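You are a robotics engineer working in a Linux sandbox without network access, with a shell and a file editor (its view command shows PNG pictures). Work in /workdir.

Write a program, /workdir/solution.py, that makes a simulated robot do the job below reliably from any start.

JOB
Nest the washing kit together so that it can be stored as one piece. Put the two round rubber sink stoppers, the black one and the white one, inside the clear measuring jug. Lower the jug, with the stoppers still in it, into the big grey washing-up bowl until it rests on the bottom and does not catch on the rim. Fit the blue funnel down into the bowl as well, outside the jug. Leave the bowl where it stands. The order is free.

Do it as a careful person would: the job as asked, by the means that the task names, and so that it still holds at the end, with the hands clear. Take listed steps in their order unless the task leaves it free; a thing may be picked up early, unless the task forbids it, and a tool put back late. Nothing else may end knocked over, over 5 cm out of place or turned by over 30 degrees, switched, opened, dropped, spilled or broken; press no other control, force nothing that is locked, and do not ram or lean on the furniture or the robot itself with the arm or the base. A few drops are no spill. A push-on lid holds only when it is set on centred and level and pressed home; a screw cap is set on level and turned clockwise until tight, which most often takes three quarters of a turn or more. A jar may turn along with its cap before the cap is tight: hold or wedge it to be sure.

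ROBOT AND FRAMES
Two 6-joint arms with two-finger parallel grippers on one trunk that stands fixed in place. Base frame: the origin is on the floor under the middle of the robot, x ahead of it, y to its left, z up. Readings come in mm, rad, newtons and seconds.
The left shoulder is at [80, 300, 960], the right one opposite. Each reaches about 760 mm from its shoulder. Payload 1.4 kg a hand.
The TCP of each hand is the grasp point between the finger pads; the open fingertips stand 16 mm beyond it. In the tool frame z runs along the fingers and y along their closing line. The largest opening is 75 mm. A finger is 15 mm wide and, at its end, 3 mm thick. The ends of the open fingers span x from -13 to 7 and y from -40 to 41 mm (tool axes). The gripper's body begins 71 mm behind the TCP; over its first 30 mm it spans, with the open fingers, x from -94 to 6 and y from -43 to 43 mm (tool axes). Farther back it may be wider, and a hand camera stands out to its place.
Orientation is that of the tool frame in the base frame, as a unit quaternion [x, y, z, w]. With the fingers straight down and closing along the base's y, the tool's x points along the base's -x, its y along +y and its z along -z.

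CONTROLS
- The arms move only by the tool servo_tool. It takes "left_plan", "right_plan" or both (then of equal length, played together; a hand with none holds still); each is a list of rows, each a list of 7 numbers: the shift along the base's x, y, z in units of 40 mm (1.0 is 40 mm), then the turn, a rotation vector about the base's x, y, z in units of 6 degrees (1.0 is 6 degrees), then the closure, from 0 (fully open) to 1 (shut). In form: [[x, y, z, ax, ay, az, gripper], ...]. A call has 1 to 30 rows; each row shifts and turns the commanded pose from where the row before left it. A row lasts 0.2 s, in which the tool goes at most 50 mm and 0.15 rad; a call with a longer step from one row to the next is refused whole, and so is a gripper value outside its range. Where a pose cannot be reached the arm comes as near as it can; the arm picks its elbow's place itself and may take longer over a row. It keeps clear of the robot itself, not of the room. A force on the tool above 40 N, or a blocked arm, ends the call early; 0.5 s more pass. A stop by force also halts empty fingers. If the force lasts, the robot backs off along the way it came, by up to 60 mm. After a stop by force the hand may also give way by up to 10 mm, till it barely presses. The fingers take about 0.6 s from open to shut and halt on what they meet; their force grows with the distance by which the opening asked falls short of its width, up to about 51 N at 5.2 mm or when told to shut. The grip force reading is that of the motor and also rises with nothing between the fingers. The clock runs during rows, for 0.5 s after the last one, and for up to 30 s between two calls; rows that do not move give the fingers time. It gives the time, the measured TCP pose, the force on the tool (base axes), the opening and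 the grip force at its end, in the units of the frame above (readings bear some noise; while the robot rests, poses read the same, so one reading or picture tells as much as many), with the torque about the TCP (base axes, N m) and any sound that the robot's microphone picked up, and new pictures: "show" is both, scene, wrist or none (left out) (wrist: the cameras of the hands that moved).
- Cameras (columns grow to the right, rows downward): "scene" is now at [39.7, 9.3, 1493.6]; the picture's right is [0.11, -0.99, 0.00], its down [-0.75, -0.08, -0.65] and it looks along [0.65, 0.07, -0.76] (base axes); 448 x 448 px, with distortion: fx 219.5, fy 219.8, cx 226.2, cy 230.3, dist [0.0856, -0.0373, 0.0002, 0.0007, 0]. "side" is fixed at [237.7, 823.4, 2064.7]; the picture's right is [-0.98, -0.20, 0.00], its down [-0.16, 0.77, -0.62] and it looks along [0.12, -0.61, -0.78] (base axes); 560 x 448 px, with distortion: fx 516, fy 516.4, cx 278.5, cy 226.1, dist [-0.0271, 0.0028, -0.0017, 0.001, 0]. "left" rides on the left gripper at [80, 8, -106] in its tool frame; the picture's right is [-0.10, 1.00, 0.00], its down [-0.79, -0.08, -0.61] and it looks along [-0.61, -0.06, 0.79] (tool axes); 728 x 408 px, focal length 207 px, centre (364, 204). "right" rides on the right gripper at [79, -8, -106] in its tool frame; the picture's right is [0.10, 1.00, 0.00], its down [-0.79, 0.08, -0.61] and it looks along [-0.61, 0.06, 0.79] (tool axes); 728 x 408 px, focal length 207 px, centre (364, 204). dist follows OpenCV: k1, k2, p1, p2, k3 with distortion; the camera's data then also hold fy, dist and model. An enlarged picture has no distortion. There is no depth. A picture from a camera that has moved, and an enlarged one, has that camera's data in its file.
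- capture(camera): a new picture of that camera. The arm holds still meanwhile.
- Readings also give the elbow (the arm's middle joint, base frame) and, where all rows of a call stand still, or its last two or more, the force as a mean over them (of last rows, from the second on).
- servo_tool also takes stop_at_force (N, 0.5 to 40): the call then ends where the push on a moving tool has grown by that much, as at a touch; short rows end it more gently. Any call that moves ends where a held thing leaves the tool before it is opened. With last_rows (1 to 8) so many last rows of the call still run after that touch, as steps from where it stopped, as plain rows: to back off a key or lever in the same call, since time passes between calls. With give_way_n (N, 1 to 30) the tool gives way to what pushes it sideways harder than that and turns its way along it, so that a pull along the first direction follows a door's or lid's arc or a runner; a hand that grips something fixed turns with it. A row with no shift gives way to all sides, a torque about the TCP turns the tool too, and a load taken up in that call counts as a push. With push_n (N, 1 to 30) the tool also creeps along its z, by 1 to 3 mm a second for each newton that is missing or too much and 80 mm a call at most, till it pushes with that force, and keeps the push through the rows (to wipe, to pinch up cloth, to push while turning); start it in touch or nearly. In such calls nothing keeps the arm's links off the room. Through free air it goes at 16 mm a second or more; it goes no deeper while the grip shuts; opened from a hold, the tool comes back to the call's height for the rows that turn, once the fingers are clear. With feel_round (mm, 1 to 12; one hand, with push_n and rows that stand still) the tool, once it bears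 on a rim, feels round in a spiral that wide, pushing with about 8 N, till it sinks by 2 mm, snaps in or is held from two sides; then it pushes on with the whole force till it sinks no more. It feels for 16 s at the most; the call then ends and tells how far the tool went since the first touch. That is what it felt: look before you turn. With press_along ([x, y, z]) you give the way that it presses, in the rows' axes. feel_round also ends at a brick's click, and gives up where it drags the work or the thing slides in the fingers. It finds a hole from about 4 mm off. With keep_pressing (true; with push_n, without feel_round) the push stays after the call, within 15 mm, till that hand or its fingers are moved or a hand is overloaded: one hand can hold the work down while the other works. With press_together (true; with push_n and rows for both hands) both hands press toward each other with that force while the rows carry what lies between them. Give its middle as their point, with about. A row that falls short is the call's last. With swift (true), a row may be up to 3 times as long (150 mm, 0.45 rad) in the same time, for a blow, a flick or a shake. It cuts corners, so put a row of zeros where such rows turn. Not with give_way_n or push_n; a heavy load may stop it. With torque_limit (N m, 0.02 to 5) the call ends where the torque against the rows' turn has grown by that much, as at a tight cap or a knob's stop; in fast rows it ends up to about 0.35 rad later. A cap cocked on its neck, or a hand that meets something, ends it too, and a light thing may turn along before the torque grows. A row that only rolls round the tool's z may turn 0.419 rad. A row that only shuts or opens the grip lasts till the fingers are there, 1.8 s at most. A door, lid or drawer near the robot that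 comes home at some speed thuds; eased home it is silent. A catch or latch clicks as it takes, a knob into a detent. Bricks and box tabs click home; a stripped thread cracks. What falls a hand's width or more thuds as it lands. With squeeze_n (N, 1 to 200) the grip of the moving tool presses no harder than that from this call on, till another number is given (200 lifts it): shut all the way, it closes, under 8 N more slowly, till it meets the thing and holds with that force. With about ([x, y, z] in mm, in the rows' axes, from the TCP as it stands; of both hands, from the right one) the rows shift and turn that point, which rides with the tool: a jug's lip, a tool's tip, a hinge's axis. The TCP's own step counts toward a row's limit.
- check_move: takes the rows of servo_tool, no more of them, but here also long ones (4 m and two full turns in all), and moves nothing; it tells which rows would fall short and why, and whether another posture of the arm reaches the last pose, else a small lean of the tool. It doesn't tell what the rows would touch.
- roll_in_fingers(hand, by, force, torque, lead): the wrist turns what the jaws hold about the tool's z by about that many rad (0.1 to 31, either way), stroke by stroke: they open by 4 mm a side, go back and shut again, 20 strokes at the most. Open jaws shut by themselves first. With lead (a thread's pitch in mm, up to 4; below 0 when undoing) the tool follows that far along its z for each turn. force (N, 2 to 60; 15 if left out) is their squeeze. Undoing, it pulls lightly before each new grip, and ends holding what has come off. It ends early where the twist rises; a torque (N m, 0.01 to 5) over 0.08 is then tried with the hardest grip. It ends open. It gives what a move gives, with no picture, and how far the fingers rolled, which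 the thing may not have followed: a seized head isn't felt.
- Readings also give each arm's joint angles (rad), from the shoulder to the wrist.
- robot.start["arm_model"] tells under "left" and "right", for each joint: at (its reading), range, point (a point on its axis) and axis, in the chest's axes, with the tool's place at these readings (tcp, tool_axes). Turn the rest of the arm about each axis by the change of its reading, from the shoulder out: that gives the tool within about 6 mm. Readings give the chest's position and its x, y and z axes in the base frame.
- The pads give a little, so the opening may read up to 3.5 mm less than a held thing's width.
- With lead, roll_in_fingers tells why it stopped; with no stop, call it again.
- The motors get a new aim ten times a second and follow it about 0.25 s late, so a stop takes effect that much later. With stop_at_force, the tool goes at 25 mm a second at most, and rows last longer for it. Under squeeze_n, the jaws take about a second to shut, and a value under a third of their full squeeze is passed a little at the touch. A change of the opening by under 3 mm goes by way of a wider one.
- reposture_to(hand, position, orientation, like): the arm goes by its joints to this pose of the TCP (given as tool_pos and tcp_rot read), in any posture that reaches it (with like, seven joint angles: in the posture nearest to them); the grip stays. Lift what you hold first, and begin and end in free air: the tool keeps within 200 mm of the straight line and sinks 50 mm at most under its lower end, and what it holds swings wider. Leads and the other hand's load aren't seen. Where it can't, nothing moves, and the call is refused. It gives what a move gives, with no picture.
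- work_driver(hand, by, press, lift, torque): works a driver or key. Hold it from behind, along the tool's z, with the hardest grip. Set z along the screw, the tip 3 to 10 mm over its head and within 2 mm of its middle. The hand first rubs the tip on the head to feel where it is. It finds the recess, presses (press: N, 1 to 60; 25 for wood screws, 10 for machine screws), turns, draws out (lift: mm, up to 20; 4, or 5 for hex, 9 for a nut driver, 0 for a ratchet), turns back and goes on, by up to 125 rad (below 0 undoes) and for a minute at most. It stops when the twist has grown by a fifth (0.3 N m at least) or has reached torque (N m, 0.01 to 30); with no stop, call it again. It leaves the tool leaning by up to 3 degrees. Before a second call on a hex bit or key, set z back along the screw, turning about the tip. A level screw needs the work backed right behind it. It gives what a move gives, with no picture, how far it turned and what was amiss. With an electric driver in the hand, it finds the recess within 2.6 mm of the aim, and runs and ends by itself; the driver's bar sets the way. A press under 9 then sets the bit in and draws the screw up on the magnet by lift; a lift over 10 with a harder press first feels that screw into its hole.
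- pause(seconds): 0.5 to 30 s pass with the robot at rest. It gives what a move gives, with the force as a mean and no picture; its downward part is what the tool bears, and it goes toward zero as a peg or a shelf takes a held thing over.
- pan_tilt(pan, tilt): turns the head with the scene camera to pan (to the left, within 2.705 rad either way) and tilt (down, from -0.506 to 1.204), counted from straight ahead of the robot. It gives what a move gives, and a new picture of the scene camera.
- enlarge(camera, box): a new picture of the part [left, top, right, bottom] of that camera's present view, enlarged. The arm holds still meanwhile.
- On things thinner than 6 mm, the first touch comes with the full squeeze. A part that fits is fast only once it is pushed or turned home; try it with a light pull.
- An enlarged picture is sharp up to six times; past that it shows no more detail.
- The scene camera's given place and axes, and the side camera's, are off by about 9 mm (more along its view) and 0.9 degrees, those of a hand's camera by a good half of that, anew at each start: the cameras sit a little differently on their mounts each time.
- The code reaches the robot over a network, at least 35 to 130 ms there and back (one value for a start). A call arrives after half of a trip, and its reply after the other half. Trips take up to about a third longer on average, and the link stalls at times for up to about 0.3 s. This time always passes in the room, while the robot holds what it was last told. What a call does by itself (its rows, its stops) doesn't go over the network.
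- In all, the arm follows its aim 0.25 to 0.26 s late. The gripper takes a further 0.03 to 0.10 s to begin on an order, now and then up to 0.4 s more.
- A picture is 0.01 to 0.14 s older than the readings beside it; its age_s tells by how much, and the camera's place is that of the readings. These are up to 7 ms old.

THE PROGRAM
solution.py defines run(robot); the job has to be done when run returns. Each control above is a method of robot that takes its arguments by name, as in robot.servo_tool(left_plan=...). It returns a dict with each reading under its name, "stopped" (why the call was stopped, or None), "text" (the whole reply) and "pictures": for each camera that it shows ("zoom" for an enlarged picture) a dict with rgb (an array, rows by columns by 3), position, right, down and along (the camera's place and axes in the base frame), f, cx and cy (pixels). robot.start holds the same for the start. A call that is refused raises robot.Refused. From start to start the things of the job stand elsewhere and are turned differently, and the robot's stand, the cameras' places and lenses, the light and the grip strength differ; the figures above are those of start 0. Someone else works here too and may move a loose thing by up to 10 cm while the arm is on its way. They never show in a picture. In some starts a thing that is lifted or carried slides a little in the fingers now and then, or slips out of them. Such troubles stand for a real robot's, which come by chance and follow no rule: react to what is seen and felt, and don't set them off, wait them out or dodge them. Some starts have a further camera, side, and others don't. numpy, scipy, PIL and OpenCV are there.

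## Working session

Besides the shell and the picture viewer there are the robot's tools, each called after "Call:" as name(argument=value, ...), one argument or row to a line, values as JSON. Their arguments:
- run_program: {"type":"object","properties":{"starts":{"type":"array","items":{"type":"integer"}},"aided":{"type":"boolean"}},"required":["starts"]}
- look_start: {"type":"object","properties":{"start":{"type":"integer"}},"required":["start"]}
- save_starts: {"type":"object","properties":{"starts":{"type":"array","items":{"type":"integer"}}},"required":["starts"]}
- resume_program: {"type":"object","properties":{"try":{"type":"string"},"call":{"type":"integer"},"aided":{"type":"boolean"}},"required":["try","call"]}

Start 0 reads:
time_s: 0.0
left_tool_pos: [399.5, 302.7, 885.1]
left_tcp_rot: [0.0, 1.0, 0.003, 0.005]
left_ft_force: [0.1, -0.4, 0.6]
left_ft_torque: [-0.02, 0.0, -0.01]
left_gripper_width: 74.9
left_grip_force: 0.1
left_joint angles: [-0.005, 0.468, 0.0, 1.625, 1.04, 1.576, -0.005]
left_elbow: [198.9, 301.2, 1196.0]
right_tool_pos: [306.3, -300.0, 884.4]
right_tcp_rot: [0.0, 1.0, 0.004, 0.002]
right_ft_force: [0.1, 0.3, 0.4]
right_ft_torque: [0.02, 0.0, 0.02]
right_gripper_width: 74.9
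right_grip_force: 0.2
right_joint angles: [-0.005, 0.14, 0.0, 2.065, 0.935, 1.562, -0.005]
right_elbow: [117.2, -300.1, 1220.9]
chest position: [-0.0, 0.0, 960.1]
chest axes: [[1.0, 0.0, 0.0], [0.0, 1.0, 0.0], [0.0, 0.0, 1.0]]
head pan, tilt: [0.108, 0.857]
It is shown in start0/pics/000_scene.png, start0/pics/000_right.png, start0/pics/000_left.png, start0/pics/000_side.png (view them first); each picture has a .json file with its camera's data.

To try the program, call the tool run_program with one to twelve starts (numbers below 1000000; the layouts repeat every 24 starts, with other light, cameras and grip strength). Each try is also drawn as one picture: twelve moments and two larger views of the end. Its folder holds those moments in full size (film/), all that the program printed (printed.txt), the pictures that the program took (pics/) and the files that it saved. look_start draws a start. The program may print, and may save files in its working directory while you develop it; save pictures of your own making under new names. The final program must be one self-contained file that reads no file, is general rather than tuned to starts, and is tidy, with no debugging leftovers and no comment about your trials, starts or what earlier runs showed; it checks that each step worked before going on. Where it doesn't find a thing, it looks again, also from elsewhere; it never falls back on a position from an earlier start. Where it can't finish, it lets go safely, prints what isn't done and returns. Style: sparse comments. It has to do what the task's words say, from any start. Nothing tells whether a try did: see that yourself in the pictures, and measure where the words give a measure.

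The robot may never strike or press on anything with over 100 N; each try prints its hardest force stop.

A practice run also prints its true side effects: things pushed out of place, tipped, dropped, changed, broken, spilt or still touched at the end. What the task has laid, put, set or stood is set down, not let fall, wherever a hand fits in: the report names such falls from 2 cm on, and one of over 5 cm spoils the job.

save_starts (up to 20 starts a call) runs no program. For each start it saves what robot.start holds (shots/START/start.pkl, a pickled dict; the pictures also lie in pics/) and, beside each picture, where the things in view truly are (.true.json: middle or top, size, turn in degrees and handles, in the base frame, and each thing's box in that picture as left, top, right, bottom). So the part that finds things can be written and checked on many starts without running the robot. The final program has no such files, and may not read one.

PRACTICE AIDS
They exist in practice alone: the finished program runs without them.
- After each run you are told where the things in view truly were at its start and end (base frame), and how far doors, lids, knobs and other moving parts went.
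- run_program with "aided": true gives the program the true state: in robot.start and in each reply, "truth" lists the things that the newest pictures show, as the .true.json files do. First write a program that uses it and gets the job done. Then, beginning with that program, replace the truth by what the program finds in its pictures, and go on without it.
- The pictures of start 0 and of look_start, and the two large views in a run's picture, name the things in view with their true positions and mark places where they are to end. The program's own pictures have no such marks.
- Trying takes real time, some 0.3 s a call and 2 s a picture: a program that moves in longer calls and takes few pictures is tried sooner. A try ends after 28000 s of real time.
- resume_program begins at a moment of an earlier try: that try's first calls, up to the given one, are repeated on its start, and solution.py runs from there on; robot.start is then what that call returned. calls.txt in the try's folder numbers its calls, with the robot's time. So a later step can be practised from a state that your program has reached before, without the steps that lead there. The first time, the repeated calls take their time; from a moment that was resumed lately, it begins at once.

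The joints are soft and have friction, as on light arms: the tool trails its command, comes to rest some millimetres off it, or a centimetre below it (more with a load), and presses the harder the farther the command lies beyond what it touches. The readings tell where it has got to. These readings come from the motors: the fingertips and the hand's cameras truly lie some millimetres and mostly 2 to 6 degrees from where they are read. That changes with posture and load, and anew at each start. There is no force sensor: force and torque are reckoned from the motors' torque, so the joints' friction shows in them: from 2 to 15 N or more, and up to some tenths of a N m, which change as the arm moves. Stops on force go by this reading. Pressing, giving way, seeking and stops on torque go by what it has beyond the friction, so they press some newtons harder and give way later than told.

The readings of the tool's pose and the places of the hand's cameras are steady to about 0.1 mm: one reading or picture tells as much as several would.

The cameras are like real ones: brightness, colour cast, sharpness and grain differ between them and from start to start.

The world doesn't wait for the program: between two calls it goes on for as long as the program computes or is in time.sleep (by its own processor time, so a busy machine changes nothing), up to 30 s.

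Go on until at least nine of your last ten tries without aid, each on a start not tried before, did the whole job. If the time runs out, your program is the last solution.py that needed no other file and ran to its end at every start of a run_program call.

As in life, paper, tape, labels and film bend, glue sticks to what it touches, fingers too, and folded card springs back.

```bash
cd /workdir; ls -laR . | head -50; cat start0/pics/*.json; nproc; free -g; python3 -c "import cv2, scipy, numpy; print(cv2.__version__, scipy.__version__, numpy.__version__)"; pip list 2>/dev/null
```

```text
.:
total 16
drwxr-xr-x  4 agent agent 4096 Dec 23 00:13 .
drwxr-xr-x 22 root  root  4096 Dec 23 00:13 ..
drwxr-xr-x  2 agent agent 4096 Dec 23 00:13 pics
drwxr-xr-x  3 agent agent 4096 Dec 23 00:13 start0

./pics:
total 8
drwxr-xr-x 2 agent agent 4096 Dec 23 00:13 .
drwxr-xr-x 4 agent agent 4096 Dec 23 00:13 ..

./start0:
total 12
drwxr-xr-x 3 agent agent 4096 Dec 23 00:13 .
drwxr-xr-x 4 agent agent 4096 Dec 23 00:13 ..
drwxr-xr-x 2 agent agent 4096 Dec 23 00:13 pics

./start0/pics:
total 1484
drwxr-xr-x 2 agent agent   4096 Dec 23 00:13 .
drwxr-xr-x 3 agent agent   4096 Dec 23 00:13 ..
-rw-r--r-- 1 agent agent    196 Jan  1  1970 000_left.json
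-rw-r--r-- 1 agent agent 372950 Jan  1  1970 000_left.png
-rw-r--r-- 1 agent agent    196 Jan  1  1970 000_right.json
-rw-r--r-- 1 agent agent 402255 Jan  1  1970 000_right.png
-rw-r--r-- 1 agent agent    269 Jan  1  1970 000_scene.json
-rw-r--r-- 1 agent agent 309163 Jan  1  1970 000_scene.png
-rw-r--r-- 1 agent agent    272 Jan  1  1970 000_side.json
-rw-r--r-- 1 agent agent 399612 Jan  1  1970 000_side.png
{"position": [320.1, 310.2, 990.7], "right": [0.0975, 0.9952, 0.0059], "down": [0.7822, -0.0802, 0.6178], "along": [0.6153, -0.0556, -0.7863], "f": 207.0, "cx": 364.0, "cy": 204.0, "age_s": 0.109}{"position": [226.5, -309.3, 990.8], "right": [-0.0977, 0.9952, 0.0072], "down": [0.7859, 0.0728, 0.6141], "along": [0.6106, 0.0658, -0.7892], "f": 207.0, "cx": 364.0, "cy": 204.0, "age_s": 0.108}{"position": [39.7, 9.3, 1493.6], "right": [0.1077, -0.9942, 0.0], "down": [-0.7514, -0.0814, -0.6548], "along": [0.651, 0.0705, -0.7558], "f": 219.5, "cx": 226.2, "cy": 230.3, "fy": 219.8, "dist": [0.0856, -0.0373, 0.0002, 0.0007, 0], "model": "radial", "age_s": 0.13}{"position": [237.7, 823.4, 2064.7], "right": [-0.98, -0.1989, 0.0], "down": [-0.156, 0.7688, -0.6202], "along": [0.1234, -0.6078, -0.7845], "f": 516.0, "cx": 278.5, "cy": 226.1, "fy": 516.4, "dist": [-0.0271, 0.0028, -0.0017, 0.001, 0], "model": "radial", "age_s": 0.133}2
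               total        used        free      shared  buff/cache   available
Mem:               3           0           3           0           0           3
Swap:              0           0           0
4.12.0 1.16.1 2.3.5
```

View /workdir/start0/pics/000_scene.png

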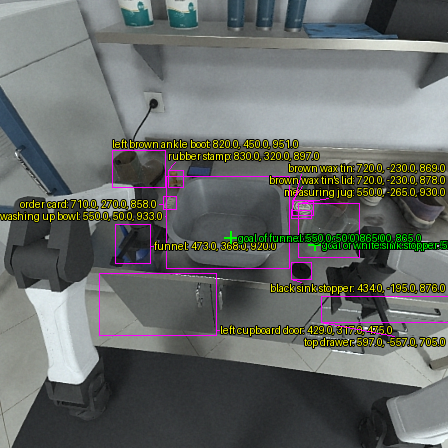

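View /workdir/start0/pics/000_right.png

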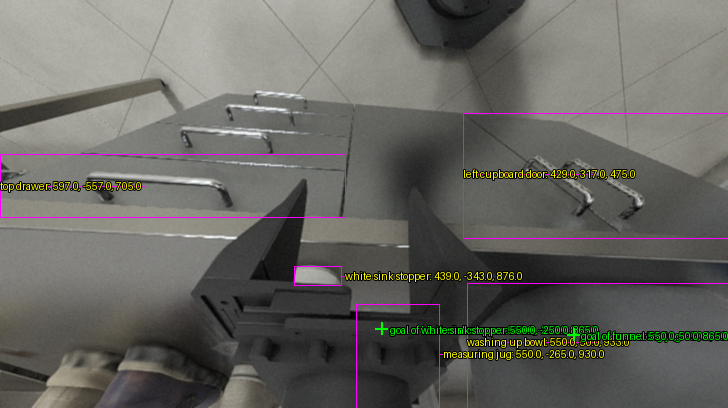

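View /workdir/start0/pics/000_left.png

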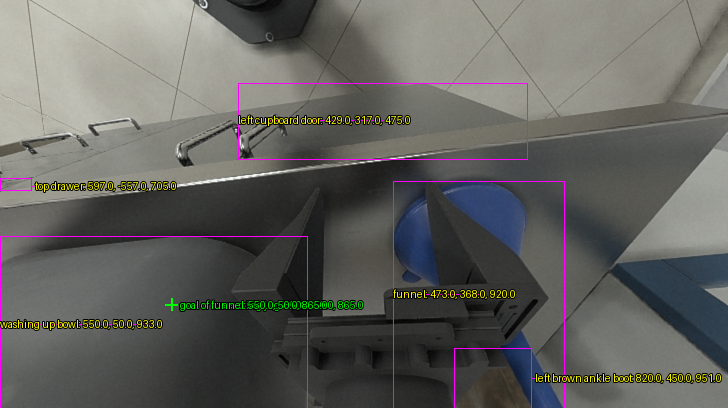

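View /workdir/start0/pics/000_side.png

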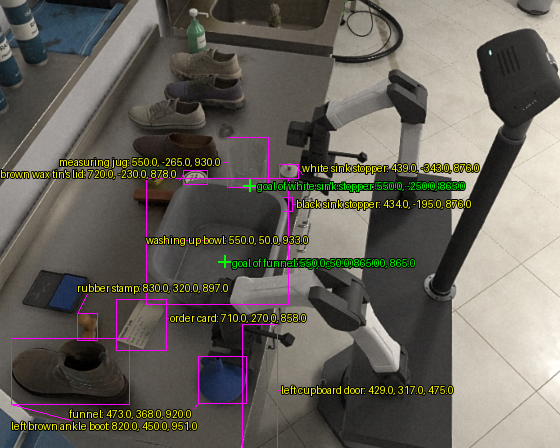

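Call:
save_starts(
  starts=[0,1,2,3,4,5,6,7,8,9,10,11,12,13,14,15,16,17,18,19],
)

```text
shots/0: start.pkl, pics/000_scene.true.json, pics/000_right.true.json, pics/000_left.true.json, pics/000_side.true.json
shots/1: start.pkl, pics/000_scene.true.json, pics/000_right.true.json, pics/000_left.true.json, pics/000_side.true.json
shots/2: start.pkl, pics/000_scene.true.json, pics/000_right.true.json, pics/000_left.true.json, pics/000_side.true.json
shots/3: start.pkl, pics/000_scene.true.json, pics/000_right.true.json, pics/000_left.true.json, pics/000_side.true.json
shots/4: start.pkl, pics/000_scene.true.json, pics/000_right.true.json, pics/000_left.true.json, pics/000_side.true.json
shots/5: start.pkl, pics/000_scene.true.json, pics/000_right.true.json, pics/000_left.true.json, pics/000_side.true.json
shots/6: start.pkl, pics/000_scene.true.json, pics/000_right.true.json, pics/000_left.true.json, pics/000_side.true.json
shots/7: start.pkl, pics/000_scene.true.json, pics/000_right.true.json, pics/000_left.true.json, pics/000_side.true.json
shots/8: start.pkl, pics/000_scene.true.json, pics/000_right.true.json, pics/000_left.true.json, pics/000_side.true.json
shots/9: start.pkl, pics/000_scene.true.json, pics/000_right.true.json, pics/000_left.true.json, pics/000_side.true.json
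shots/10: start.pkl, pics/000_scene.true.json, pics/000_right.true.json, pics/000_left.true.json, pics/000_side.true.json
shots/11: start.pkl, pics/000_scene.true.json, pics/000_right.true.json, pics/000_left.true.json, pics/000_side.true.json
shots/12: start.pkl, pics/000_scene.true.json, pics/000_right.true.json, pics/000_left.true.json, pics/000_side.true.json
shots/13: start.pkl, pics/000_scene.true.json, pics/000_right.true.json, pics/000_left.true.json, pics/000_side.true.json
shots/14: start.pkl, pics/000_scene.true.json, pics/000_right.true.json, pics/000_left.true.json, pics/000_side.true.json
shots/15: start.pkl, pics/000_scene.true.json, pics/000_right.true.json, pics/000_left.true.json, pics/000_side.true.json
shots/16: start.pkl, pics/000_scene.true.json, pics/000_right.true.json, pics/000_left.true.json, pics/000_side.true.json
shots/17: start.pkl, pics/000_scene.true.json, pics/000_right.true.json, pics/000_left.true.json, pics/000_side.true.json
shots/18: start.pkl, pics/000_scene.true.json, pics/000_right.true.json, pics/000_left.true.json, pics/000_side.true.json
shots/19: start.pkl, pics/000_scene.true.json, pics/000_right.true.json, pics/000_left.true.json, pics/000_side.true.json
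```

```bash
cd /workdir; mkdir -p dev; cat > dev/common.py <<'E'
import json,glob,pickle,os,numpy as np
NAMES={'black sink stopper':'black','white sink stopper':'white','measuring jug':'jug','washing up bowl':'bowl','funnel':'funnel'}
def truth(s):
    T={}
    for f in glob.glob(f'/workdir/shots/{s}/pics/*.true.json'):
        for t in json.load(open(f))['things']: T[NAMES.get(t['name'],t['name'])]=t
    return T
def start(s): return pickle.load(open(f'/workdir/shots/{s}/start.pkl','rb'))
E
cd dev; python3 -c "
from common import *
for s in range(20):
    T=truth(s); d=start(s)
    print(s,list(d['pictures']),d['left_tool_pos'],d['right_tool_pos'],d['chest position'],d['head pan, tilt'],d['pictures']['scene']['position'],d['pictures']['scene']['f'])
    for k in ['bowl','jug','black','white','funnel']:
        t=T.get(k); print('    ',k,t and (t['centre'],t['size'],t['yaw'],t['tilt'],t['foot_top_z'],t.get('handles')))
    print('     others',[(k,t['centre']) for k,t in T.items() if k not in NAMES.values() and 'size' in t])
"
```

```text
0 ['scene', 'right', 'left', 'side'] [399.5, 302.7, 885.1] [306.3, -300.0, 884.4] [-0.0, 0.0, 960.1] [0.108, 0.857] [  39.7    9.3 1493.6] 219.5
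     bowl ([550.0, 50.0, 933.0], [360.0, 320.0, 150.0], -90.0, 0, [858.0, 1008.0], None)
     jug ([550.0, -265.0, 930.0], [173.0, 120.0, 145.0], -90.0, 0, [858.0, 1003.0], [[550.0, -345.0, 938.0]])
     black ([434.0, -195.0, 876.0], [62.0, 62.0, 37.0], -34.0, 0, [858.0, 895.0], None)
     white ([439.0, -343.0, 876.0], [62.0, 62.0, 37.0], -167.0, 0, [858.0, 895.0], None)
     funnel ([473.0, 368.0, 920.0], [135.0, 115.0, 125.0], -36.0, 0, [858.0, 983.0], None)
     others [('order card', [710.0, 270.0, 858.0]), ("brown wax tin's lid", [720.0, -230.0, 878.0]), ('brown wax tin', [720.0, -230.0, 869.0]), ('rubber stamp', [830.0, 320.0, 897.0]), ('left brown ankle boot', [820.0, 450.0, 951.0])]
1 ['scene', 'right', 'left', 'side'] [398.2, 300.5, 885.6] [397.2, -298.2, 884.5] [-0.1, 0.1, 959.8] [-0.021, 0.641] [  51.4   -2.1 1513.6] 212.9
     bowl ([650.0, 100.0, 933.0], [360.0, 320.0, 150.0], -90.0, 0, [858.0, 1008.0], None)
     jug ([668.0, -256.0, 930.0], [173.0, 120.0, 145.0], -91.0, 0, [858.0, 1003.0], [[666.0, -336.0, 938.0]])
     black ([513.0, -196.0, 876.0], [62.0, 62.0, 37.0], -143.0, 0, [858.0, 895.0], None)
     white ([573.0, -408.0, 876.0], [62.0, 62.0, 37.0], 178.0, 0, [858.0, 895.0], None)
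     funnel ([658.0, 371.0, 920.0], [135.0, 115.0, 125.0], -86.0, 0, [858.0, 983.0], None)
     others [('order card', [810.0, 320.0, 858.0]), ("brown wax tin's lid", [820.0, -180.0, 878.0]), ('brown wax tin', [820.0, -180.0, 869.0])]
2 ['scene', 'right', 'left', 'side'] [396.7, 300.4, 885.4] [397.8, -297.6, 884.2] [-0.1, 0.0, 959.8] [0.065, 0.789] [  43.9    5.9 1499.7] 232.4
     bowl ([650.0, 50.0, 933.0], [360.0, 320.0, 150.0], -90.0, 0, [858.0, 1008.0], None)
     jug ([650.0, -265.0, 930.0], [173.0, 120.0, 145.0], -90.0, 0, [858.0, 1003.0], [[650.0, -345.0, 938.0]])
     black ([517.0, -212.0, 876.0], [62.0, 62.0, 37.0], 170.0, 0, [858.0, 895.0], None)
     white ([528.0, -378.0, 876.0], [62.0, 62.0, 37.0], 166.0, 0, [858.0, 895.0], None)
     funnel ([564.0, 344.0, 920.0], [135.0, 115.0, 125.0], 35.0, 0, [858.0, 983.0], None)
     others [('order card', [810.0, 270.0, 858.0]), ("brown wax tin's lid", [820.0, -230.0, 878.0]), ('brown wax tin', [820.0, -230.0, 869.0])]
3 ['scene', 'right', 'left', 'side'] [396.8, 299.8, 885.1] [273.3, -587.2, 885.5] [0.1, -0.1, 959.9] [0.016, 0.731] [4.720e+01 1.400e+00 1.505e+03] 233.2
     bowl ([650.0, 0.0, 933.0], [360.0, 320.0, 150.0], -90.0, 0, [858.0, 1008.0], None)
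     jug ([650.0, -315.0, 930.0], [173.0, 120.0, 145.0], -90.0, 0, [858.0, 1003.0], [[650.0, -395.0, 938.0]])
     black ([531.0, -277.0, 876.0], [62.0, 62.0, 37.0], 85.0, 0, [858.0, 895.0], None)
     white ([610.0, -454.0, 876.0], [62.0, 62.0, 37.0], -104.0, 0, [858.0, 895.0], None)
     funnel ([605.0, 321.0, 920.0], [135.0, 115.0, 125.0], -21.0, 0, [858.0, 983.0], None)
     others [('order card', [810.0, 220.0, 858.0])]
4 ['scene', 'right', 'left', 'side'] [397.6, 300.8, 885.5] [397.5, -299.0, 884.5] [-0.0, -0.1, 960.0] [-0.054, 0.724] [  47.4   -5.2 1505.6] 220.6
     bowl ([656.0, 79.0, 933.0], [360.0, 320.0, 150.0], 177.0, 0, [858.0, 1008.0], None)
     jug ([665.0, -316.0, 930.0], [173.0, 120.0, 145.0], -86.0, 0, [858.0, 1003.0], [[671.0, -396.0, 938.0]])
     black ([532.0, -202.0, 876.0], [62.0, 62.0, 37.0], 147.0, 0, [858.0, 895.0], None)
     white ([535.0, -431.0, 876.0], [62.0, 62.0, 37.0], 127.0, 0, [858.0, 895.0], None)
     funnel ([624.0, 391.0, 920.0], [135.0, 115.0, 125.0], -133.0, 0, [858.0, 983.0], None)
     others [('order card', [810.0, 270.0, 858.0]), ("brown wax tin's lid", [820.0, -230.0, 878.0]), ('brown wax tin', [820.0, -230.0, 869.0])]
5 ['scene', 'right', 'left', 'side'] [398.4, 298.6, 884.2] [398.7, -302.3, 884.7] [-0.1, -0.1, 960.1] [0.037, 0.606] [  52.7    3.5 1517. ] 227.5
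     bowl ([700.0, 50.0, 933.0], [360.0, 320.0, 150.0], -90.0, 0, [858.0, 1008.0], None)
     jug ([727.0, -262.0, 930.0], [173.0, 120.0, 145.0], 112.0, 0, [858.0, 1003.0], [[696.0, -188.0, 938.0]])
     black ([579.0, -215.0, 876.0], [62.0, 62.0, 37.0], 6.0, 0, [858.0, 895.0], None)
     white ([560.0, -314.0, 876.0], [62.0, 62.0, 37.0], -27.0, 0, [858.0, 895.0], None)
     funnel ([620.0, 408.0, 920.0], [135.0, 115.0, 125.0], 137.0, 0, [858.0, 983.0], None)
     others []
6 ['scene', 'right', 'left', 'side'] [396.3, 301.4, 885.7] [306.8, -300.4, 884.7] [-0.1, -0.1, 959.9] [0.089, 0.796] [  43.4    8.  1499. ] 205.1
     bowl ([550.0, 50.0, 933.0], [360.0, 320.0, 150.0], -90.0, 0, [858.0, 1008.0], None)
     jug ([540.0, -304.0, 930.0], [173.0, 120.0, 145.0], -2.0, 0, [858.0, 1003.0], [[620.0, -307.0, 938.0]])
     black ([479.0, -176.0, 876.0], [62.0, 62.0, 37.0], -85.0, 0, [858.0, 895.0], None)
     white ([444.0, -429.0, 876.0], [62.0, 62.0, 37.0], 179.0, 0, [858.0, 895.0], None)
     funnel ([487.0, 433.0, 920.0], [135.0, 115.0, 125.0], -116.0, 0, [858.0, 983.0], None)
     others [('order card', [710.0, 270.0, 858.0]), ("brown wax tin's lid", [720.0, -230.0, 878.0]), ('brown wax tin', [720.0, -230.0, 869.0]), ('rubber stamp', [830.0, 320.0, 897.0]), ('left brown ankle boot', [820.0, 450.0, 951.0])]
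7 ['scene', 'right', 'left', 'side'] [397.6, 297.3, 885.1] [398.0, -298.5, 884.0] [0.1, -0.0, 960.3] [0.077, 0.649] [  50.7    7.4 1512.7] 218.5
     bowl ([650.0, 100.0, 933.0], [360.0, 320.0, 150.0], -90.0, 0, [858.0, 1008.0], None)
     jug ([694.0, -240.0, 930.0], [173.0, 120.0, 145.0], -97.0, 0, [858.0, 1003.0], [[685.0, -319.0, 938.0]])
     black ([574.0, -137.0, 876.0], [62.0, 62.0, 37.0], 174.0, 0, [858.0, 895.0], None)
     white ([518.0, -283.0, 876.0], [62.0, 62.0, 37.0], -105.0, 0, [858.0, 895.0], None)
     funnel ([615.0, 453.0, 920.0], [135.0, 115.0, 125.0], 26.0, 0, [858.0, 983.0], None)
     others [('order card', [810.0, 320.0, 858.0]), ("brown wax tin's lid", [820.0, -180.0, 878.0]), ('brown wax tin', [820.0, -180.0, 869.0])]
8 ['scene', 'right', 'left', 'side'] [397.3, 302.6, 885.7] [397.8, -302.2, 884.6] [-0.0, -0.0, 959.9] [-0.154, 0.716] [  46.9  -14.3 1506.5] 212.3
     bowl ([700.0, 0.0, 933.0], [360.0, 320.0, 150.0], -90.0, 0, [858.0, 1008.0], None)
     jug ([700.0, -315.0, 930.0], [173.0, 120.0, 145.0], -90.0, 0, [858.0, 1003.0], [[700.0, -395.0, 938.0]])
     black ([586.0, -260.0, 876.0], [62.0, 62.0, 37.0], 160.0, 0, [858.0, 895.0], None)
     white ([591.0, -462.0, 876.0], [62.0, 62.0, 37.0], 85.0, 0, [858.0, 895.0], None)
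     funnel ([707.0, 284.0, 920.0], [135.0, 115.0, 125.0], -54.0, 0, [858.0, 983.0], None)
     others []
9 ['scene', 'right', 'left', 'side'] [397.9, 300.0, 885.0] [398.0, -300.3, 884.3] [0.1, 0.1, 960.0] [0.002, 0.773] [4.5000e+01 2.0000e-01 1.5011e+03] 225.3
     bowl ([700.0, 50.0, 933.0], [360.0, 320.0, 150.0], -90.0, 0, [858.0, 1008.0], None)
     jug ([700.0, -265.0, 930.0], [173.0, 120.0, 145.0], -90.0, 0, [858.0, 1003.0], [[700.0, -345.0, 938.0]])
     black ([561.0, -217.0, 876.0], [62.0, 62.0, 37.0], 160.0, 0, [858.0, 895.0], None)
     white ([630.0, -409.0, 876.0], [62.0, 62.0, 37.0], -76.0, 0, [858.0, 895.0], None)
     funnel ([639.0, 457.0, 920.0], [135.0, 115.0, 125.0], 170.0, 0, [858.0, 983.0], None)
     others []
10 ['scene', 'right', 'left', 'side'] [398.3, 297.4, 885.4] [396.5, -300.2, 884.1] [-0.1, -0.0, 960.1] [-0.028, 0.866] [  39.7   -2.4 1493. ] 228.4
     bowl ([650.0, 50.0, 933.0], [360.0, 320.0, 150.0], -90.0, 0, [858.0, 1008.0], None)
     jug ([674.0, -374.0, 930.0], [173.0, 120.0, 145.0], 94.0, 0, [858.0, 1003.0], [[668.0, -294.0, 938.0]])
     black ([560.0, -220.0, 876.0], [62.0, 62.0, 37.0], -148.0, 0, [858.0, 895.0], None)
     white ([511.0, -360.0, 876.0], [62.0, 62.0, 37.0], 158.0, 0, [858.0, 895.0], None)
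     funnel ([617.0, 375.0, 920.0], [135.0, 115.0, 125.0], -139.0, 0, [858.0, 983.0], None)
     others [('order card', [810.0, 270.0, 858.0]), ("brown wax tin's lid", [820.0, -230.0, 878.0]), ('brown wax tin', [820.0, -230.0, 869.0])]
11 ['scene', 'right', 'left', 'side'] [398.2, 300.7, 885.6] [398.1, -302.6, 884.4] [0.1, -0.0, 960.1] [-0.086, 0.965] [  32.7   -6.8 1484.7] 204.5
     bowl ([650.0, 50.0, 933.0], [360.0, 320.0, 150.0], -90.0, 0, [858.0, 1008.0], None)
     jug ([661.0, -294.0, 930.0], [173.0, 120.0, 145.0], -97.0, 0, [858.0, 1003.0], [[651.0, -373.0, 938.0]])
     black ([541.0, -230.0, 876.0], [62.0, 62.0, 37.0], -83.0, 0, [858.0, 895.0], None)
     white ([514.0, -411.0, 876.0], [62.0, 62.0, 37.0], -174.0, 0, [858.0, 895.0], None)
     funnel ([659.0, 380.0, 920.0], [135.0, 115.0, 125.0], -42.0, 0, [858.0, 983.0], None)
     others [('order card', [810.0, 270.0, 858.0]), ("brown wax tin's lid", [820.0, -230.0, 878.0]), ('brown wax tin', [820.0, -230.0, 869.0])]
12 ['scene', 'right', 'left', 'side'] [304.9, 299.9, 887.0] [399.0, -299.5, 885.9] [0.1, 0.2, 959.9] [0.117, 0.742] [  46.1   10.8 1504. ] 203.2
     bowl ([550.0, 150.0, 933.0], [360.0, 320.0, 150.0], -90.0, 0, [858.0, 1008.0], None)
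     jug ([564.0, -124.0, 930.0], [173.0, 120.0, 145.0], -11.0, 0, [858.0, 1003.0], [[643.0, -138.0, 938.0]])
     black ([409.0, -111.0, 876.0], [62.0, 62.0, 37.0], 173.0, 0, [858.0, 895.0], None)
     white ([477.0, -351.0, 876.0], [62.0, 62.0, 37.0], 12.0, 0, [858.0, 895.0], None)
     funnel ([449.0, 448.0, 920.0], [135.0, 115.0, 125.0], -86.0, 0, [858.0, 983.0], None)
     others [("brown wax tin's lid", [720.0, -130.0, 878.0]), ('brown wax tin', [720.0, -130.0, 869.0]), ('order card', [710.0, 370.0, 858.0]), ('left brown Gresparo loafer', [830.0, -255.0, 900.0])]
13 ['scene', 'right', 'left', 'side'] [396.3, 303.0, 885.3] [305.8, -300.5, 884.8] [0.1, -0.0, 960.0] [0.007, 0.705] [4.8500e+01 7.0000e-01 1.5074e+03] 204.3
     bowl ([550.0, 50.0, 933.0], [360.0, 320.0, 150.0], -90.0, 0, [858.0, 1008.0], None)
     jug ([549.0, -369.0, 930.0], [173.0, 120.0, 145.0], -91.0, 0, [858.0, 1003.0], [[547.0, -449.0, 938.0]])
     black ([467.0, -219.0, 876.0], [62.0, 62.0, 37.0], 104.0, 0, [858.0, 895.0], None)
     white ([429.0, -410.0, 876.0], [62.0, 62.0, 37.0], 116.0, 0, [858.0, 895.0], None)
     funnel ([555.0, 377.0, 920.0], [135.0, 115.0, 125.0], 79.0, 0, [858.0, 983.0], None)
     others [('order card', [710.0, 270.0, 858.0]), ("brown wax tin's lid", [720.0, -230.0, 878.0]), ('brown wax tin', [720.0, -230.0, 869.0]), ('rubber stamp', [830.0, 320.0, 897.0]), ('left brown ankle boot', [820.0, 450.0, 951.0])]
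14 ['scene', 'right', 'left', 'side'] [396.7, 302.9, 885.4] [398.2, -300.8, 884.3] [0.1, -0.0, 960.1] [-0.021, 0.929] [  35.6   -1.7 1487.8] 222.1
     bowl ([650.0, 0.0, 933.0], [360.0, 320.0, 150.0], -90.0, 0, [858.0, 1008.0], None)
     jug ([663.0, -335.0, 930.0], [173.0, 120.0, 145.0], 98.0, 0, [858.0, 1003.0], [[652.0, -255.0, 938.0]])
     black ([526.0, -254.0, 876.0], [62.0, 62.0, 37.0], -13.0, 0, [858.0, 895.0], None)
     white ([520.0, -449.0, 876.0], [62.0, 62.0, 37.0], -121.0, 0, [858.0, 895.0], None)
     funnel ([541.0, 309.0, 920.0], [135.0, 115.0, 125.0], 20.0, 0, [858.0, 983.0], None)
     others [('order card', [810.0, 220.0, 858.0]), ("brown wax tin's lid", [820.0, -280.0, 878.0]), ('brown wax tin', [820.0, -280.0, 869.0])]
15 ['scene', 'right', 'left', 'side'] [396.8, 299.7, 885.0] [265.6, -588.9, 887.1] [0.1, -0.0, 960.0] [-0.096, 0.611] [  52.1   -9.4 1516.6] 203.4
     bowl ([650.0, 0.0, 933.0], [360.0, 320.0, 150.0], -90.0, 0, [858.0, 1008.0], None)
     jug ([654.0, -379.0, 930.0], [173.0, 120.0, 145.0], 95.0, 0, [858.0, 1003.0], [[647.0, -299.0, 938.0]])
     black ([512.0, -266.0, 876.0], [62.0, 62.0, 37.0], -96.0, 0, [858.0, 895.0], None)
     white ([531.0, -426.0, 876.0], [62.0, 62.0, 37.0], 71.0, 0, [858.0, 895.0], None)
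     funnel ([572.0, 395.0, 920.0], [135.0, 115.0, 125.0], -122.0, 0, [858.0, 983.0], None)
     others [('order card', [810.0, 220.0, 858.0])]
16 ['scene', 'right', 'left', 'side'] [398.4, 303.0, 886.2] [398.0, -298.9, 884.4] [-0.1, 0.1, 960.0] [0.033, 0.911] [  36.7    2.7 1489. ] 211.3
     bowl ([650.0, 100.0, 933.0], [360.0, 320.0, 150.0], -90.0, 0, [858.0, 1008.0], None)
     jug ([691.0, -214.0, 930.0], [173.0, 120.0, 145.0], -89.0, 0, [858.0, 1003.0], [[692.0, -294.0, 938.0]])
     black ([509.0, -196.0, 876.0], [62.0, 62.0, 37.0], -82.0, 0, [858.0, 895.0], None)
     white ([589.0, -398.0, 876.0], [62.0, 62.0, 37.0], 99.0, 0, [858.0, 895.0], None)
     funnel ([663.0, 457.0, 920.0], [135.0, 115.0, 125.0], -4.0, 0, [858.0, 983.0], None)
     others [('order card', [810.0, 320.0, 858.0]), ("brown wax tin's lid", [820.0, -180.0, 878.0]), ('brown wax tin', [820.0, -180.0, 869.0])]
17 ['scene', 'right', 'left', 'side'] [395.5, 300.7, 885.9] [398.8, -302.0, 884.6] [0.0, -0.1, 960.1] [0.0, 0.689] [ 4.9200e+01 -1.0000e-01  1.5089e+03] 208.8
     bowl ([650.0, 50.0, 933.0], [360.0, 320.0, 150.0], -90.0, 0, [858.0, 1008.0], None)
     jug ([656.0, -303.0, 930.0], [173.0, 120.0, 145.0], -103.0, 0, [858.0, 1003.0], [[638.0, -382.0, 938.0]])
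     black ([514.0, -201.0, 876.0], [62.0, 62.0, 37.0], 5.0, 0, [858.0, 895.0], None)
     white ([509.0, -402.0, 876.0], [62.0, 62.0, 37.0], 81.0, 0, [858.0, 895.0], None)
     funnel ([566.0, 341.0, 920.0], [135.0, 115.0, 125.0], -172.0, 0, [858.0, 983.0], None)
     others [('order card', [810.0, 270.0, 858.0]), ("brown wax tin's lid", [820.0, -230.0, 878.0]), ('brown wax tin', [820.0, -230.0, 869.0])]
18 ['scene', 'right', 'left', 'side'] [397.5, 302.8, 885.7] [398.3, -299.5, 884.6] [0.0, -0.1, 960.0] [-0.005, 0.691] [ 4.9000e+01 -4.0000e-01  1.5086e+03] 221.1
     bowl ([632.0, 85.0, 933.0], [360.0, 320.0, 150.0], 2.0, 0, [858.0, 1008.0], None)
     jug ([650.0, -265.0, 930.0], [173.0, 120.0, 145.0], -90.0, 0, [858.0, 1003.0], [[650.0, -345.0, 938.0]])
     black ([514.0, -201.0, 876.0], [62.0, 62.0, 37.0], -28.0, 0, [858.0, 895.0], None)
     white ([528.0, -355.0, 876.0], [62.0, 62.0, 37.0], 118.0, 0, [858.0, 895.0], None)
     funnel ([637.0, 408.0, 920.0], [135.0, 115.0, 125.0], 91.0, 0, [858.0, 983.0], None)
     others [('order card', [810.0, 270.0, 858.0]), ("brown wax tin's lid", [820.0, -230.0, 878.0]), ('brown wax tin', [820.0, -230.0, 869.0])]
19 ['scene', 'right', 'left', 'side'] [398.4, 299.7, 885.6] [273.2, -586.0, 885.0] [0.1, -0.1, 960.0] [-0.054, 0.89] [  38.    -4.5 1490.8] 204.8
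     bowl ([624.0, 27.0, 933.0], [360.0, 320.0, 150.0], -1.0, 0, [858.0, 1008.0], None)
     jug ([650.0, -315.0, 930.0], [173.0, 120.0, 145.0], -90.0, 0, [858.0, 1003.0], [[650.0, -395.0, 938.0]])
     black ([534.0, -284.0, 876.0], [62.0, 62.0, 37.0], 32.0, 0, [858.0, 895.0], None)
     white ([520.0, -435.0, 876.0], [62.0, 62.0, 37.0], 159.0, 0, [858.0, 895.0], None)
     funnel ([552.0, 306.0, 920.0], [135.0, 115.0, 125.0], -119.0, 0, [858.0, 983.0], None)
     others [('order card', [810.0, 220.0, 858.0])]
```

```bash
cd /workdir/dev; python3 -c "
from common import *
import cv2
ims=[start(s)['pictures']['scene']['rgb'] for s in range(12)]
im=np.vstack([np.hstack(ims[i*4:i*4+4]) for i in range(3)])
cv2.imwrite('v.png',im[:,:,::-1])
"
```

```text
(no output)
```

View /workdir/dev/v.png

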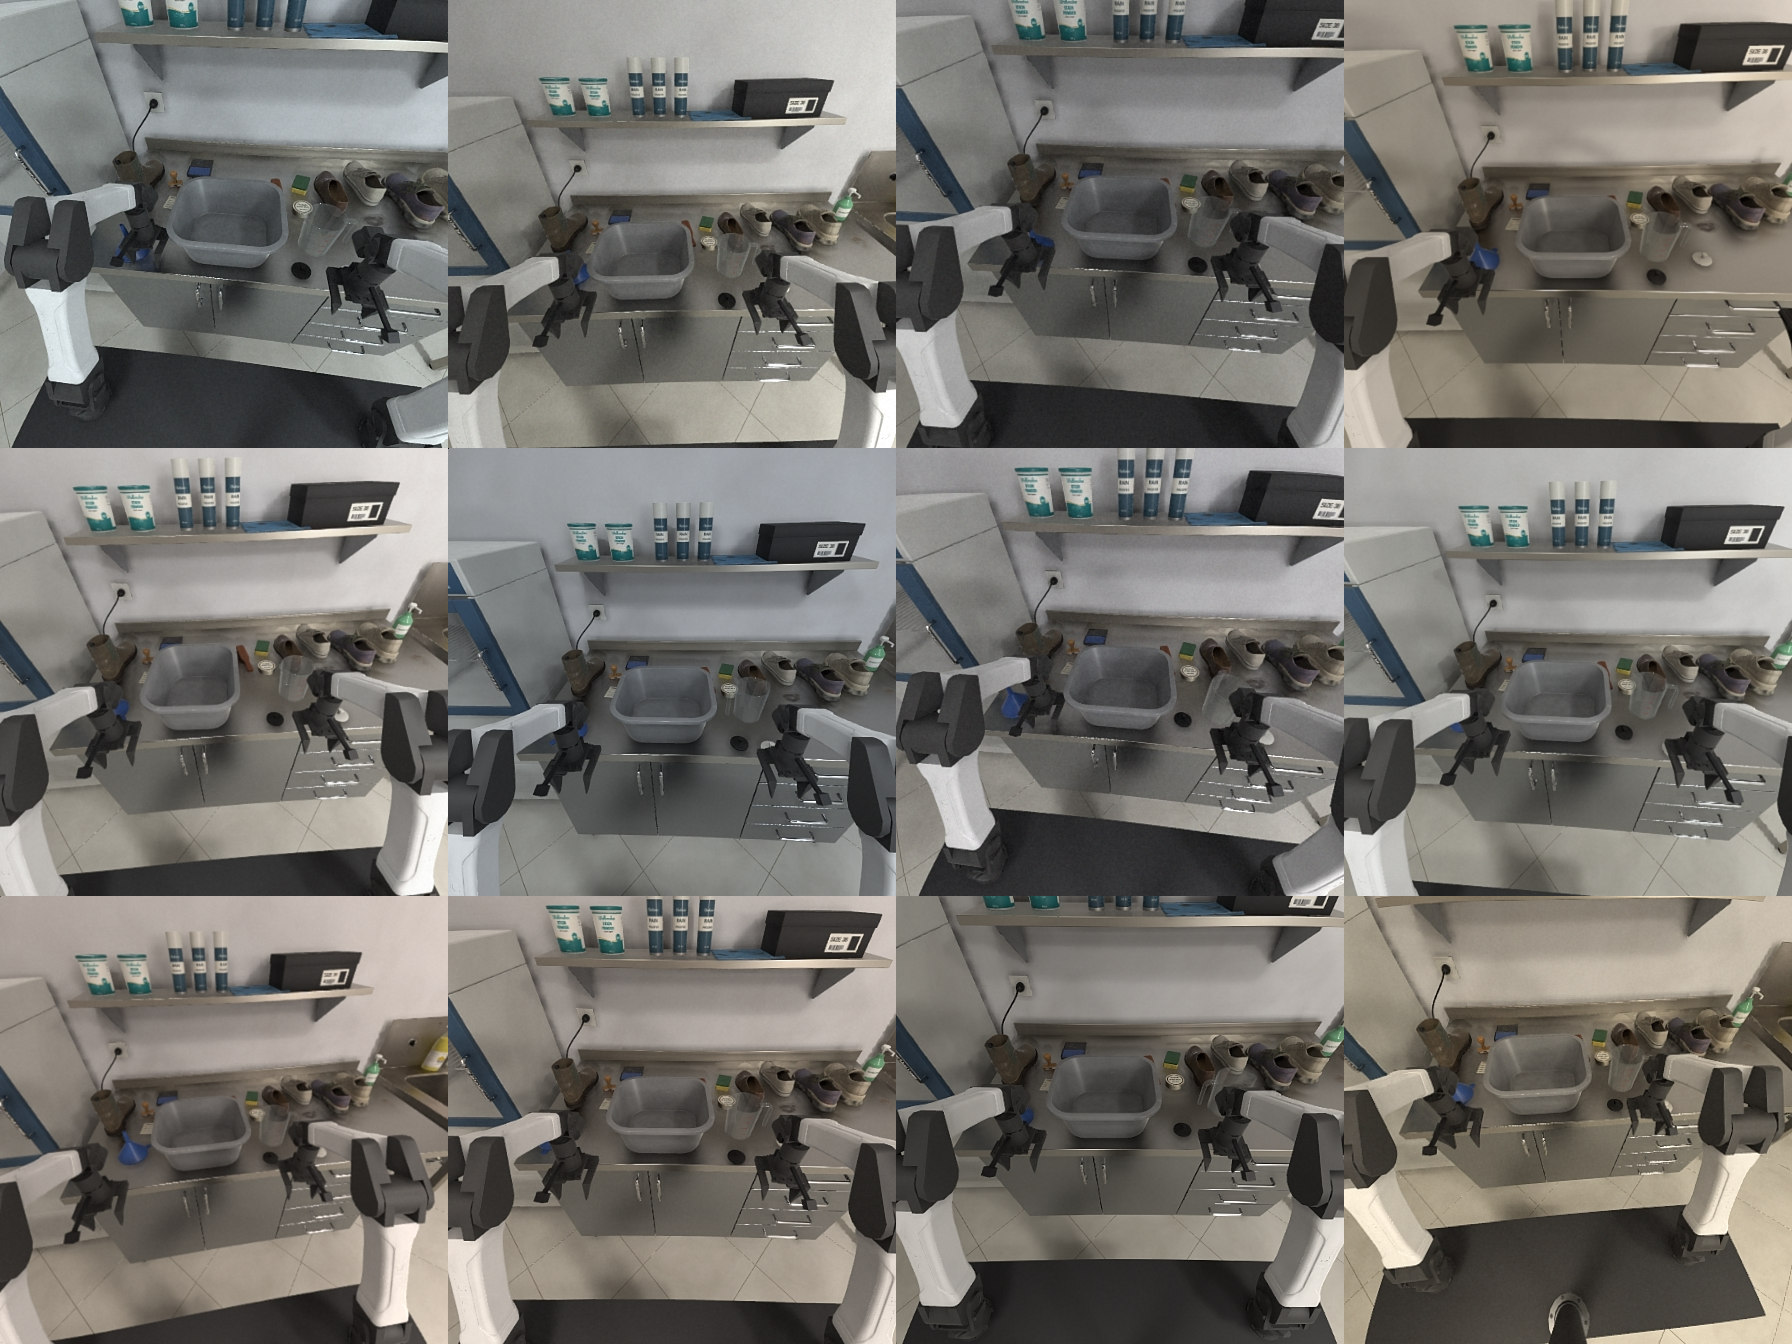

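```bash
cd /workdir; cat > solution.py <<'E'
import numpy as np, cv2, pickle
from scipy.spatial.transform import Rotation as Rot

def proj(p, X):
    d=np.asarray(X,float)-p['position']
    x,y,z=d@p['right'],d@p['down'],d@p['along']
    x,y=x/z,y/z
    k=p.get('dist',np.zeros(5)); r2=x*x+y*y; s=1+k[0]*r2+k[1]*r2*r2
    return np.array([p['cx']+p['f']*x*s,p['cy']+p.get('fy',p['f'])*y*s]),z

def run(robot):
    T={t['name']:t for t in robot.start['truth']} if isinstance(robot.start['truth'],list) else robot.start['truth']
    print(T)
    def zoom(cam,p,X,r):
        u,z=proj(p,X); h=r*p['f']/z
        res=robot.enlarge(camera=cam,box=[int(u[0]-h),int(u[1]-h),int(u[0]+h),int(u[1]+h)])
        q=res['pictures']['zoom']; print({k:(v.shape if k=='rgb' else v) for k,v in q.items()}); print(res['text'])
    P=robot.start['pictures']
    zoom('side',P['side'],np.array(robot.start['right_tool_pos'])+[0,0,80],180)
    r=robot.servo_tool(left_plan=[[-0.5,0,0.6,0,0,0,0]]*8,right_plan=[[-0.2,0,0.6,0,0,0,0]]*8,show='both')
    print(r['text']); print(r.keys())
    P2=r['pictures']
    for n,rad in [('measuring jug',130),('black sink stopper',60),('white sink stopper',60),('funnel',110),('washing up bowl',260)]:
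        zoom('scene',P2['scene'],T[n]['centre'],rad)
        zoom('side',P['side'],T[n]['centre'],rad)
    r=robot.check_move(right_plan=[[10,0,0,0,0,0,0]])
    print(r)
E
```

```text
(no output)
```

Call:
run_program(
  starts=[0],
  aided=true,
)

```text
start 0: the program ran to its end; ended at 3 s after 13 calls; force stops 0; side effects: none; picture: runs/002_start0/film.png
truly, at the start (base frame, mm): black sink stopper middle [434.0, -195.0, 876.0], turned -34.0 degrees; measuring jug middle [550.0, -265.0, 930.0], turned -90.0 degrees; white sink stopper middle [439.0, -343.0, 876.0], turned -167.0 degrees; washing up bowl middle [550.0, 50.0, 933.0], turned -90.0 degrees; funnel middle [473.0, 368.0, 920.0], turned -36.0 degrees; order card middle [710.0, 270.0, 858.0], turned -97.0 degrees; left cupboard door middle [429.0, 317.0, 475.0], turned to 0.0 degrees (shut 0.0, open 95.0); brown wax tin's lid middle [720.0, -230.0, 878.0], turned -90.0 degrees; brown wax tin middle [720.0, -230.0, 869.0], turned -90.0 degrees; top drawer middle [597.0, -557.0, 705.0], slid to 0.0 (shut 0.0, open 440.0); rubber stamp middle [830.0, 320.0, 897.0], turned -73.0 degrees; left brown ankle boot middle [820.0, 450.0, 951.0], turned 0.0 degrees
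truly, at the end (base frame, mm): black sink stopper middle [434.0, -195.0, 876.0], turned -34.0 degrees; measuring jug middle [550.0, -265.0, 930.0], turned -90.0 degrees; white sink stopper middle [439.0, -343.0, 876.0], turned -167.0 degrees; washing up bowl middle [550.0, 50.0, 933.0], turned -90.0 degrees; funnel middle [473.0, 368.0, 920.0], turned -36.0 degrees
truly, parts that move: left cupboard door turns from 0 (shut) to 95 (open) degrees: 0 at the start, 0 to 0 on the way, 0 at the end; top drawer slides from 0 (shut) to 440 (open) mm: 0 at the start, 0 to 0 on the way, 0 at the end
': 6209.2, 'cx': 159.9, 'cy': 939.2, 'age_s': 0.137, 'rgb': (445, 560, 3)}
12.03 times; it has an f, cx and cy of its own
{'position': array([  39.7,    9.3, 1493.6]), 'right': array([ 0.1077, -0.9942,  0.    ]), 'down': array([-0.7514, -0.0814, -0.6548]), 'along': array([ 0.651 ,  0.0706, -0.7558]), 'f': 1503.5, 'cx': 854.8, 'cy': 185.3, 'age_s': 0.118, 'rgb': (448, 448, 3)}
6.85 times; it has an f, cx and cy of its own
{'position': array([ 237.7,  823.4, 2064.7]), 'right': array([-0.98  , -0.1989,  0.    ]), 'down': array([-0.156 ,  0.7688, -0.6202]), 'along': array([ 0.1234, -0.6078, -0.7845]), 'f': 2418.3, 'cx': 565.3, 'cy': -426.7, 'age_s': 0.127, 'rgb': (445, 560, 3)}
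4.69 times; it has an f, cx and cy of its own
{'position': array([  39.7,    9.3, 1493.6]), 'right': array([ 0.1077, -0.9942,  0.    ]), 'down': array([-0.7514, -0.0814, -0.6548]), 'along': array([ 0.651 ,  0.0706, -0.7558]), 'f': 662.0, 'cx': 212.9, 'cy': 242.5, 'age_s': 0.118, 'rgb': (448, 448, 3)}
3.02 times; it has an f, cx and cy of its own
{'position': array([ 237.7,  823.4, 2064.7]), 'right': array([-0.98  , -0.1989,  0.    ]), 'down': array([-0.156 ,  0.7688, -0.6202]), 'along': array([ 0.1234, -0.6078, -0.7845]), 'f': 1192.6, 'cx': 411.5, 'cy': 173.7, 'age_s': 0.138, 'rgb': (445, 560, 3)}
2.31 times; it has an f, cx and cy of its own
{'stopped': None, 'text': 'right hand would fall short: row 1 (row 1: joint 4 at its end (1 is at the shoulder); short by 325.0 mm and 0.0 rad; no clear posture reaches the last pose from here)', 'right hand would fall short': 'row 1 (row 1: joint 4 at its end (1 is at the shoulder); short by 325.0 mm and 0.0 rad; no clear posture reaches the last pose from here)', 'truth': [{'name': 'black sink stopper', 'centre': [434.0, -195.0, 876.0], 'size': [62.0, 62.0, 37.0], 'yaw': -34.0, 'tilt': 0, 'foot_top_z': [858.0, 895.0]}, {'name': 'measuring jug', 'centre': [550.0, -265.0, 930.0], 'size': [173.0, 120.0, 145.0], 'yaw': -90.0, 'tilt': 0, 'foot_top_z': [858.0, 1003.0], 'handles': [[550.0, -345.0, 938.0]]}, {'name': 'white sink stopper', 'centre': [439.0, -343.0, 876.0], 'size': [62.0, 62.0, 37.0], 'yaw': -167.0, 'tilt': 0, 'foot_top_z': [858.0, 895.0]}, {'name': 'washing up bowl', 'centre': [550.0, 50.0, 933.0], 'size': [360.0, 320.0, 150.0], 'yaw': -90.0, 'tilt': 0, 'foot_top_z': [858.0, 1008.0]}, {'name': 'funnel', 'centre': [473.0, 368.0, 920.0], 'size': [135.0, 115.0, 125.0], 'yaw': -36.0, 'tilt': 0, 'foot_top_z': [858.0, 983.0]}],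 'pictures': {}}
```

```bash
cd /workdir; ls -R runs/002_start0; head -c 5000 runs/002_start0/printed.txt | tail -c 3000; cat runs/002_start0/calls.txt; cat > dev/mont.py <<'E'
import sys,cv2,numpy as np
def mont(ims,cols,out='/workdir/dev/v.png',h=None):
    ims=[cv2.imread(i) if isinstance(i,str) else i for i in ims]
    if h: ims=[cv2.resize(i,(int(i.shape[1]*h/i.shape[0]),h),interpolation=cv2.INTER_AREA if h<i.shape[0] else cv2.INTER_CUBIC) for i in ims]
    H=max(i.shape[0] for i in ims);W=max(i.shape[1] for i in ims)
    rows=(len(ims)+cols-1)//cols
    o=np.zeros((rows*H,cols*W,3),np.uint8)
    for k,i in enumerate(ims): o[k//cols*H:k//cols*H+i.shape[0],k%cols*W:k%cols*W+i.shape[1]]=i
    cv2.imwrite(out,o)
if __name__=='__main__':
    mont(sys.argv[3:],int(sys.argv[1]),h=int(sys.argv[2]) or None)
E
python3 dev/mont.py 3 0 runs/002_start0/pics/*zoom*.png
```

```text
runs/002_start0:
calls.txt
film
film.png
pics
printed.txt
solution.py

runs/002_start0/film:
00_0s.png
01_0s.png
02_0s.png
03_2s.png
04_2s.png
05_2s.png
06_2s.png
07_2s.png
08_2s.png
09_3s.png
10_3s.png
11_3s.png

runs/002_start0/pics:
000_left.json
000_left.png
000_right.json
000_right.png
000_scene.json
000_scene.png
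000_side.json
000_side.png
001_zoom.json
001_zoom.png
002_left.json
002_left.png
002_right.json
002_right.png
002_scene.json
002_scene.png
003_zoom.json
003_zoom.png
004_zoom.json
004_zoom.png
005_zoom.json
005_zoom.png
006_zoom.json
006_zoom.png
007_zoom.json
007_zoom.png
008_zoom.json
008_zoom.png
009_zoom.json
009_zoom.png
010_zoom.json
010_zoom.png
011_zoom.json
011_zoom.png
012_zoom.json
012_zoom.png
'name': 'left brown ankle boot', 'centre': [820.0, 450.0, 951.0], 'size': [296.0, 111.0, 186.0], 'yaw': 0.0, 'tilt': 0, 'foot_top_z': [858.0, 1044.0]}}
{'position': array([ 237.7,  823.4, 2064.7]), 'right': array([-0.98  , -0.1989,  0.    ]), 'down': array([-0.156 ,  0.7688, -0.6202]), 'along': array([ 0.1234, -0.6078, -0.7845]), 'f': 1914.1, 'cx': 88.7, 'cy': 460.3, 'age_s': 0.137, 'rgb': (445, 560, 3)}
3.71 times; it has an f, cx and cy of its own
time_s: 2.1
left_tool_pos: [272.9, 301.9, 1032.6]
left_tcp_rot: [0.0, 1.0, 0.003, -0.001]
left_ft_force: [0.0, 0.2, -1.6]
left_ft_torque: [0.01, -0.02, -0.02]
left_gripper_width: 74.9
left_grip_force: 0.1
left_joint angles: [-0.003, -0.038, 0.0, 1.655, 1.527, 1.576, -0.003]
left_elbow: [70.0, 300.0, 1223.9]
left hand out of reach, approached as far as the arm can: row 7 (row 7: joint 4 at its end (1 is at the shoulder); short by 21.0 mm and 0.0 rad)
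right_tool_pos: [255.7, -299.9, 1030.5]
right_tcp_rot: [0.0, 1.0, 0.005, -0.003]
right_ft_force: [-0.1, -0.5, -2.1]
right_ft_torque: [0.04, -0.04, 0.0]
right_gripper_width: 74.9
right_grip_force: 0.1
right_joint angles: [-0.005, -0.099, 0.0, 1.721, 1.527, 1.562, -0.005]
right_elbow: [54.2, -300.0, 1222.9]
right hand out of reach, approached as far as the arm can: row 7 (row 7: joint 4 at its end (1 is at the shoulder); short by 20.0 mm and 0.0 rad)
left joints allow a turn about the tool's z of: [1.047, -1.222]
right joints allow a turn about the tool's z of: [0.873, -0.873]
chest position: [-0.0, 0.0, 960.1]
chest axes: [[1.0, 0.0, 0.0], [0.0, 1.0, 0.0], [0.0, 0.0, 1.0]]
head pan, tilt: [0.108, 0.857]
dict_keys(['stopped', 'text', 'time_s', 'left_tool_pos', 'left_tcp_rot', 'left_ft_force', 'left_ft_torque', 'left_gripper_width', 'left_grip_force', 'left_joint angles', 'left_elbow', 'left hand out of reach, approached as far as the arm can', 'right_tool_pos', 'right_tcp_rot', 'right_ft_force', 'right_ft_torque', 'right_gripper_width', 'right_grip_force', 'right_joint angles', 'right_elbow', 'right hand out of reach, approached as far as the arm can', "left joints allow a turn about the tool's z of", "right joints allow a turn about the tool's z of", 'chest position', 'chest axes', 'head pan, tilt', 'truth', 'pictures'])
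{'position': array([  39.7,    9.3, 1493.6]), 'right': array([ 0.1078, -0.9942,  0.    ]), 'down': array([-0.7514, -0.0814, -0.6548]), 'along': array([ 0.651 ,  0.0706, -0.7558]), 'f': 1289.2, 'cx': -341.1, 'cy': 211.2, 'age_s': 0.107, 'rgb': (448, 448, 3)}
5.87 times; it has an f, cx and cy of its own
{'position': array([ 237.7,  823.4, 2064.7]), 'right': array([-0.98  , -0.1989,  0.    ]), 'down': array([-0.156 ,  0.7688, -0.6202]), 'along': array([ 0.1234, -0.6078, -0.7845]), 'f': 2703.0, 'cx': 434.9, 'cy': 534.8, 'age_s': 0.126, 'rgb': (445, 560, 3)}
5.24 times; it has an f, cx and cy of its own
{'position': array([  39.7,    9.3, 1493.6]), 'right': array([ 0.1078, -0.9942,  0.    ]), 'down': array([-0.7514, -0.0814, -0.6548]), 'along':1 0.2 s enlarge
2 2.1 s servo_tool
3 2.2 s enlarge
4 2.2 s enlarge
5 2.3 s enlarge
6 2.4 s enlarge
7 2.4 s enlarge
8 2.5 s enlarge
9 2.5 s enlarge
10 2.5 s enlarge
11 2.6 s enlarge
12 2.7 s enlarge
13 2.7 s check_move
```

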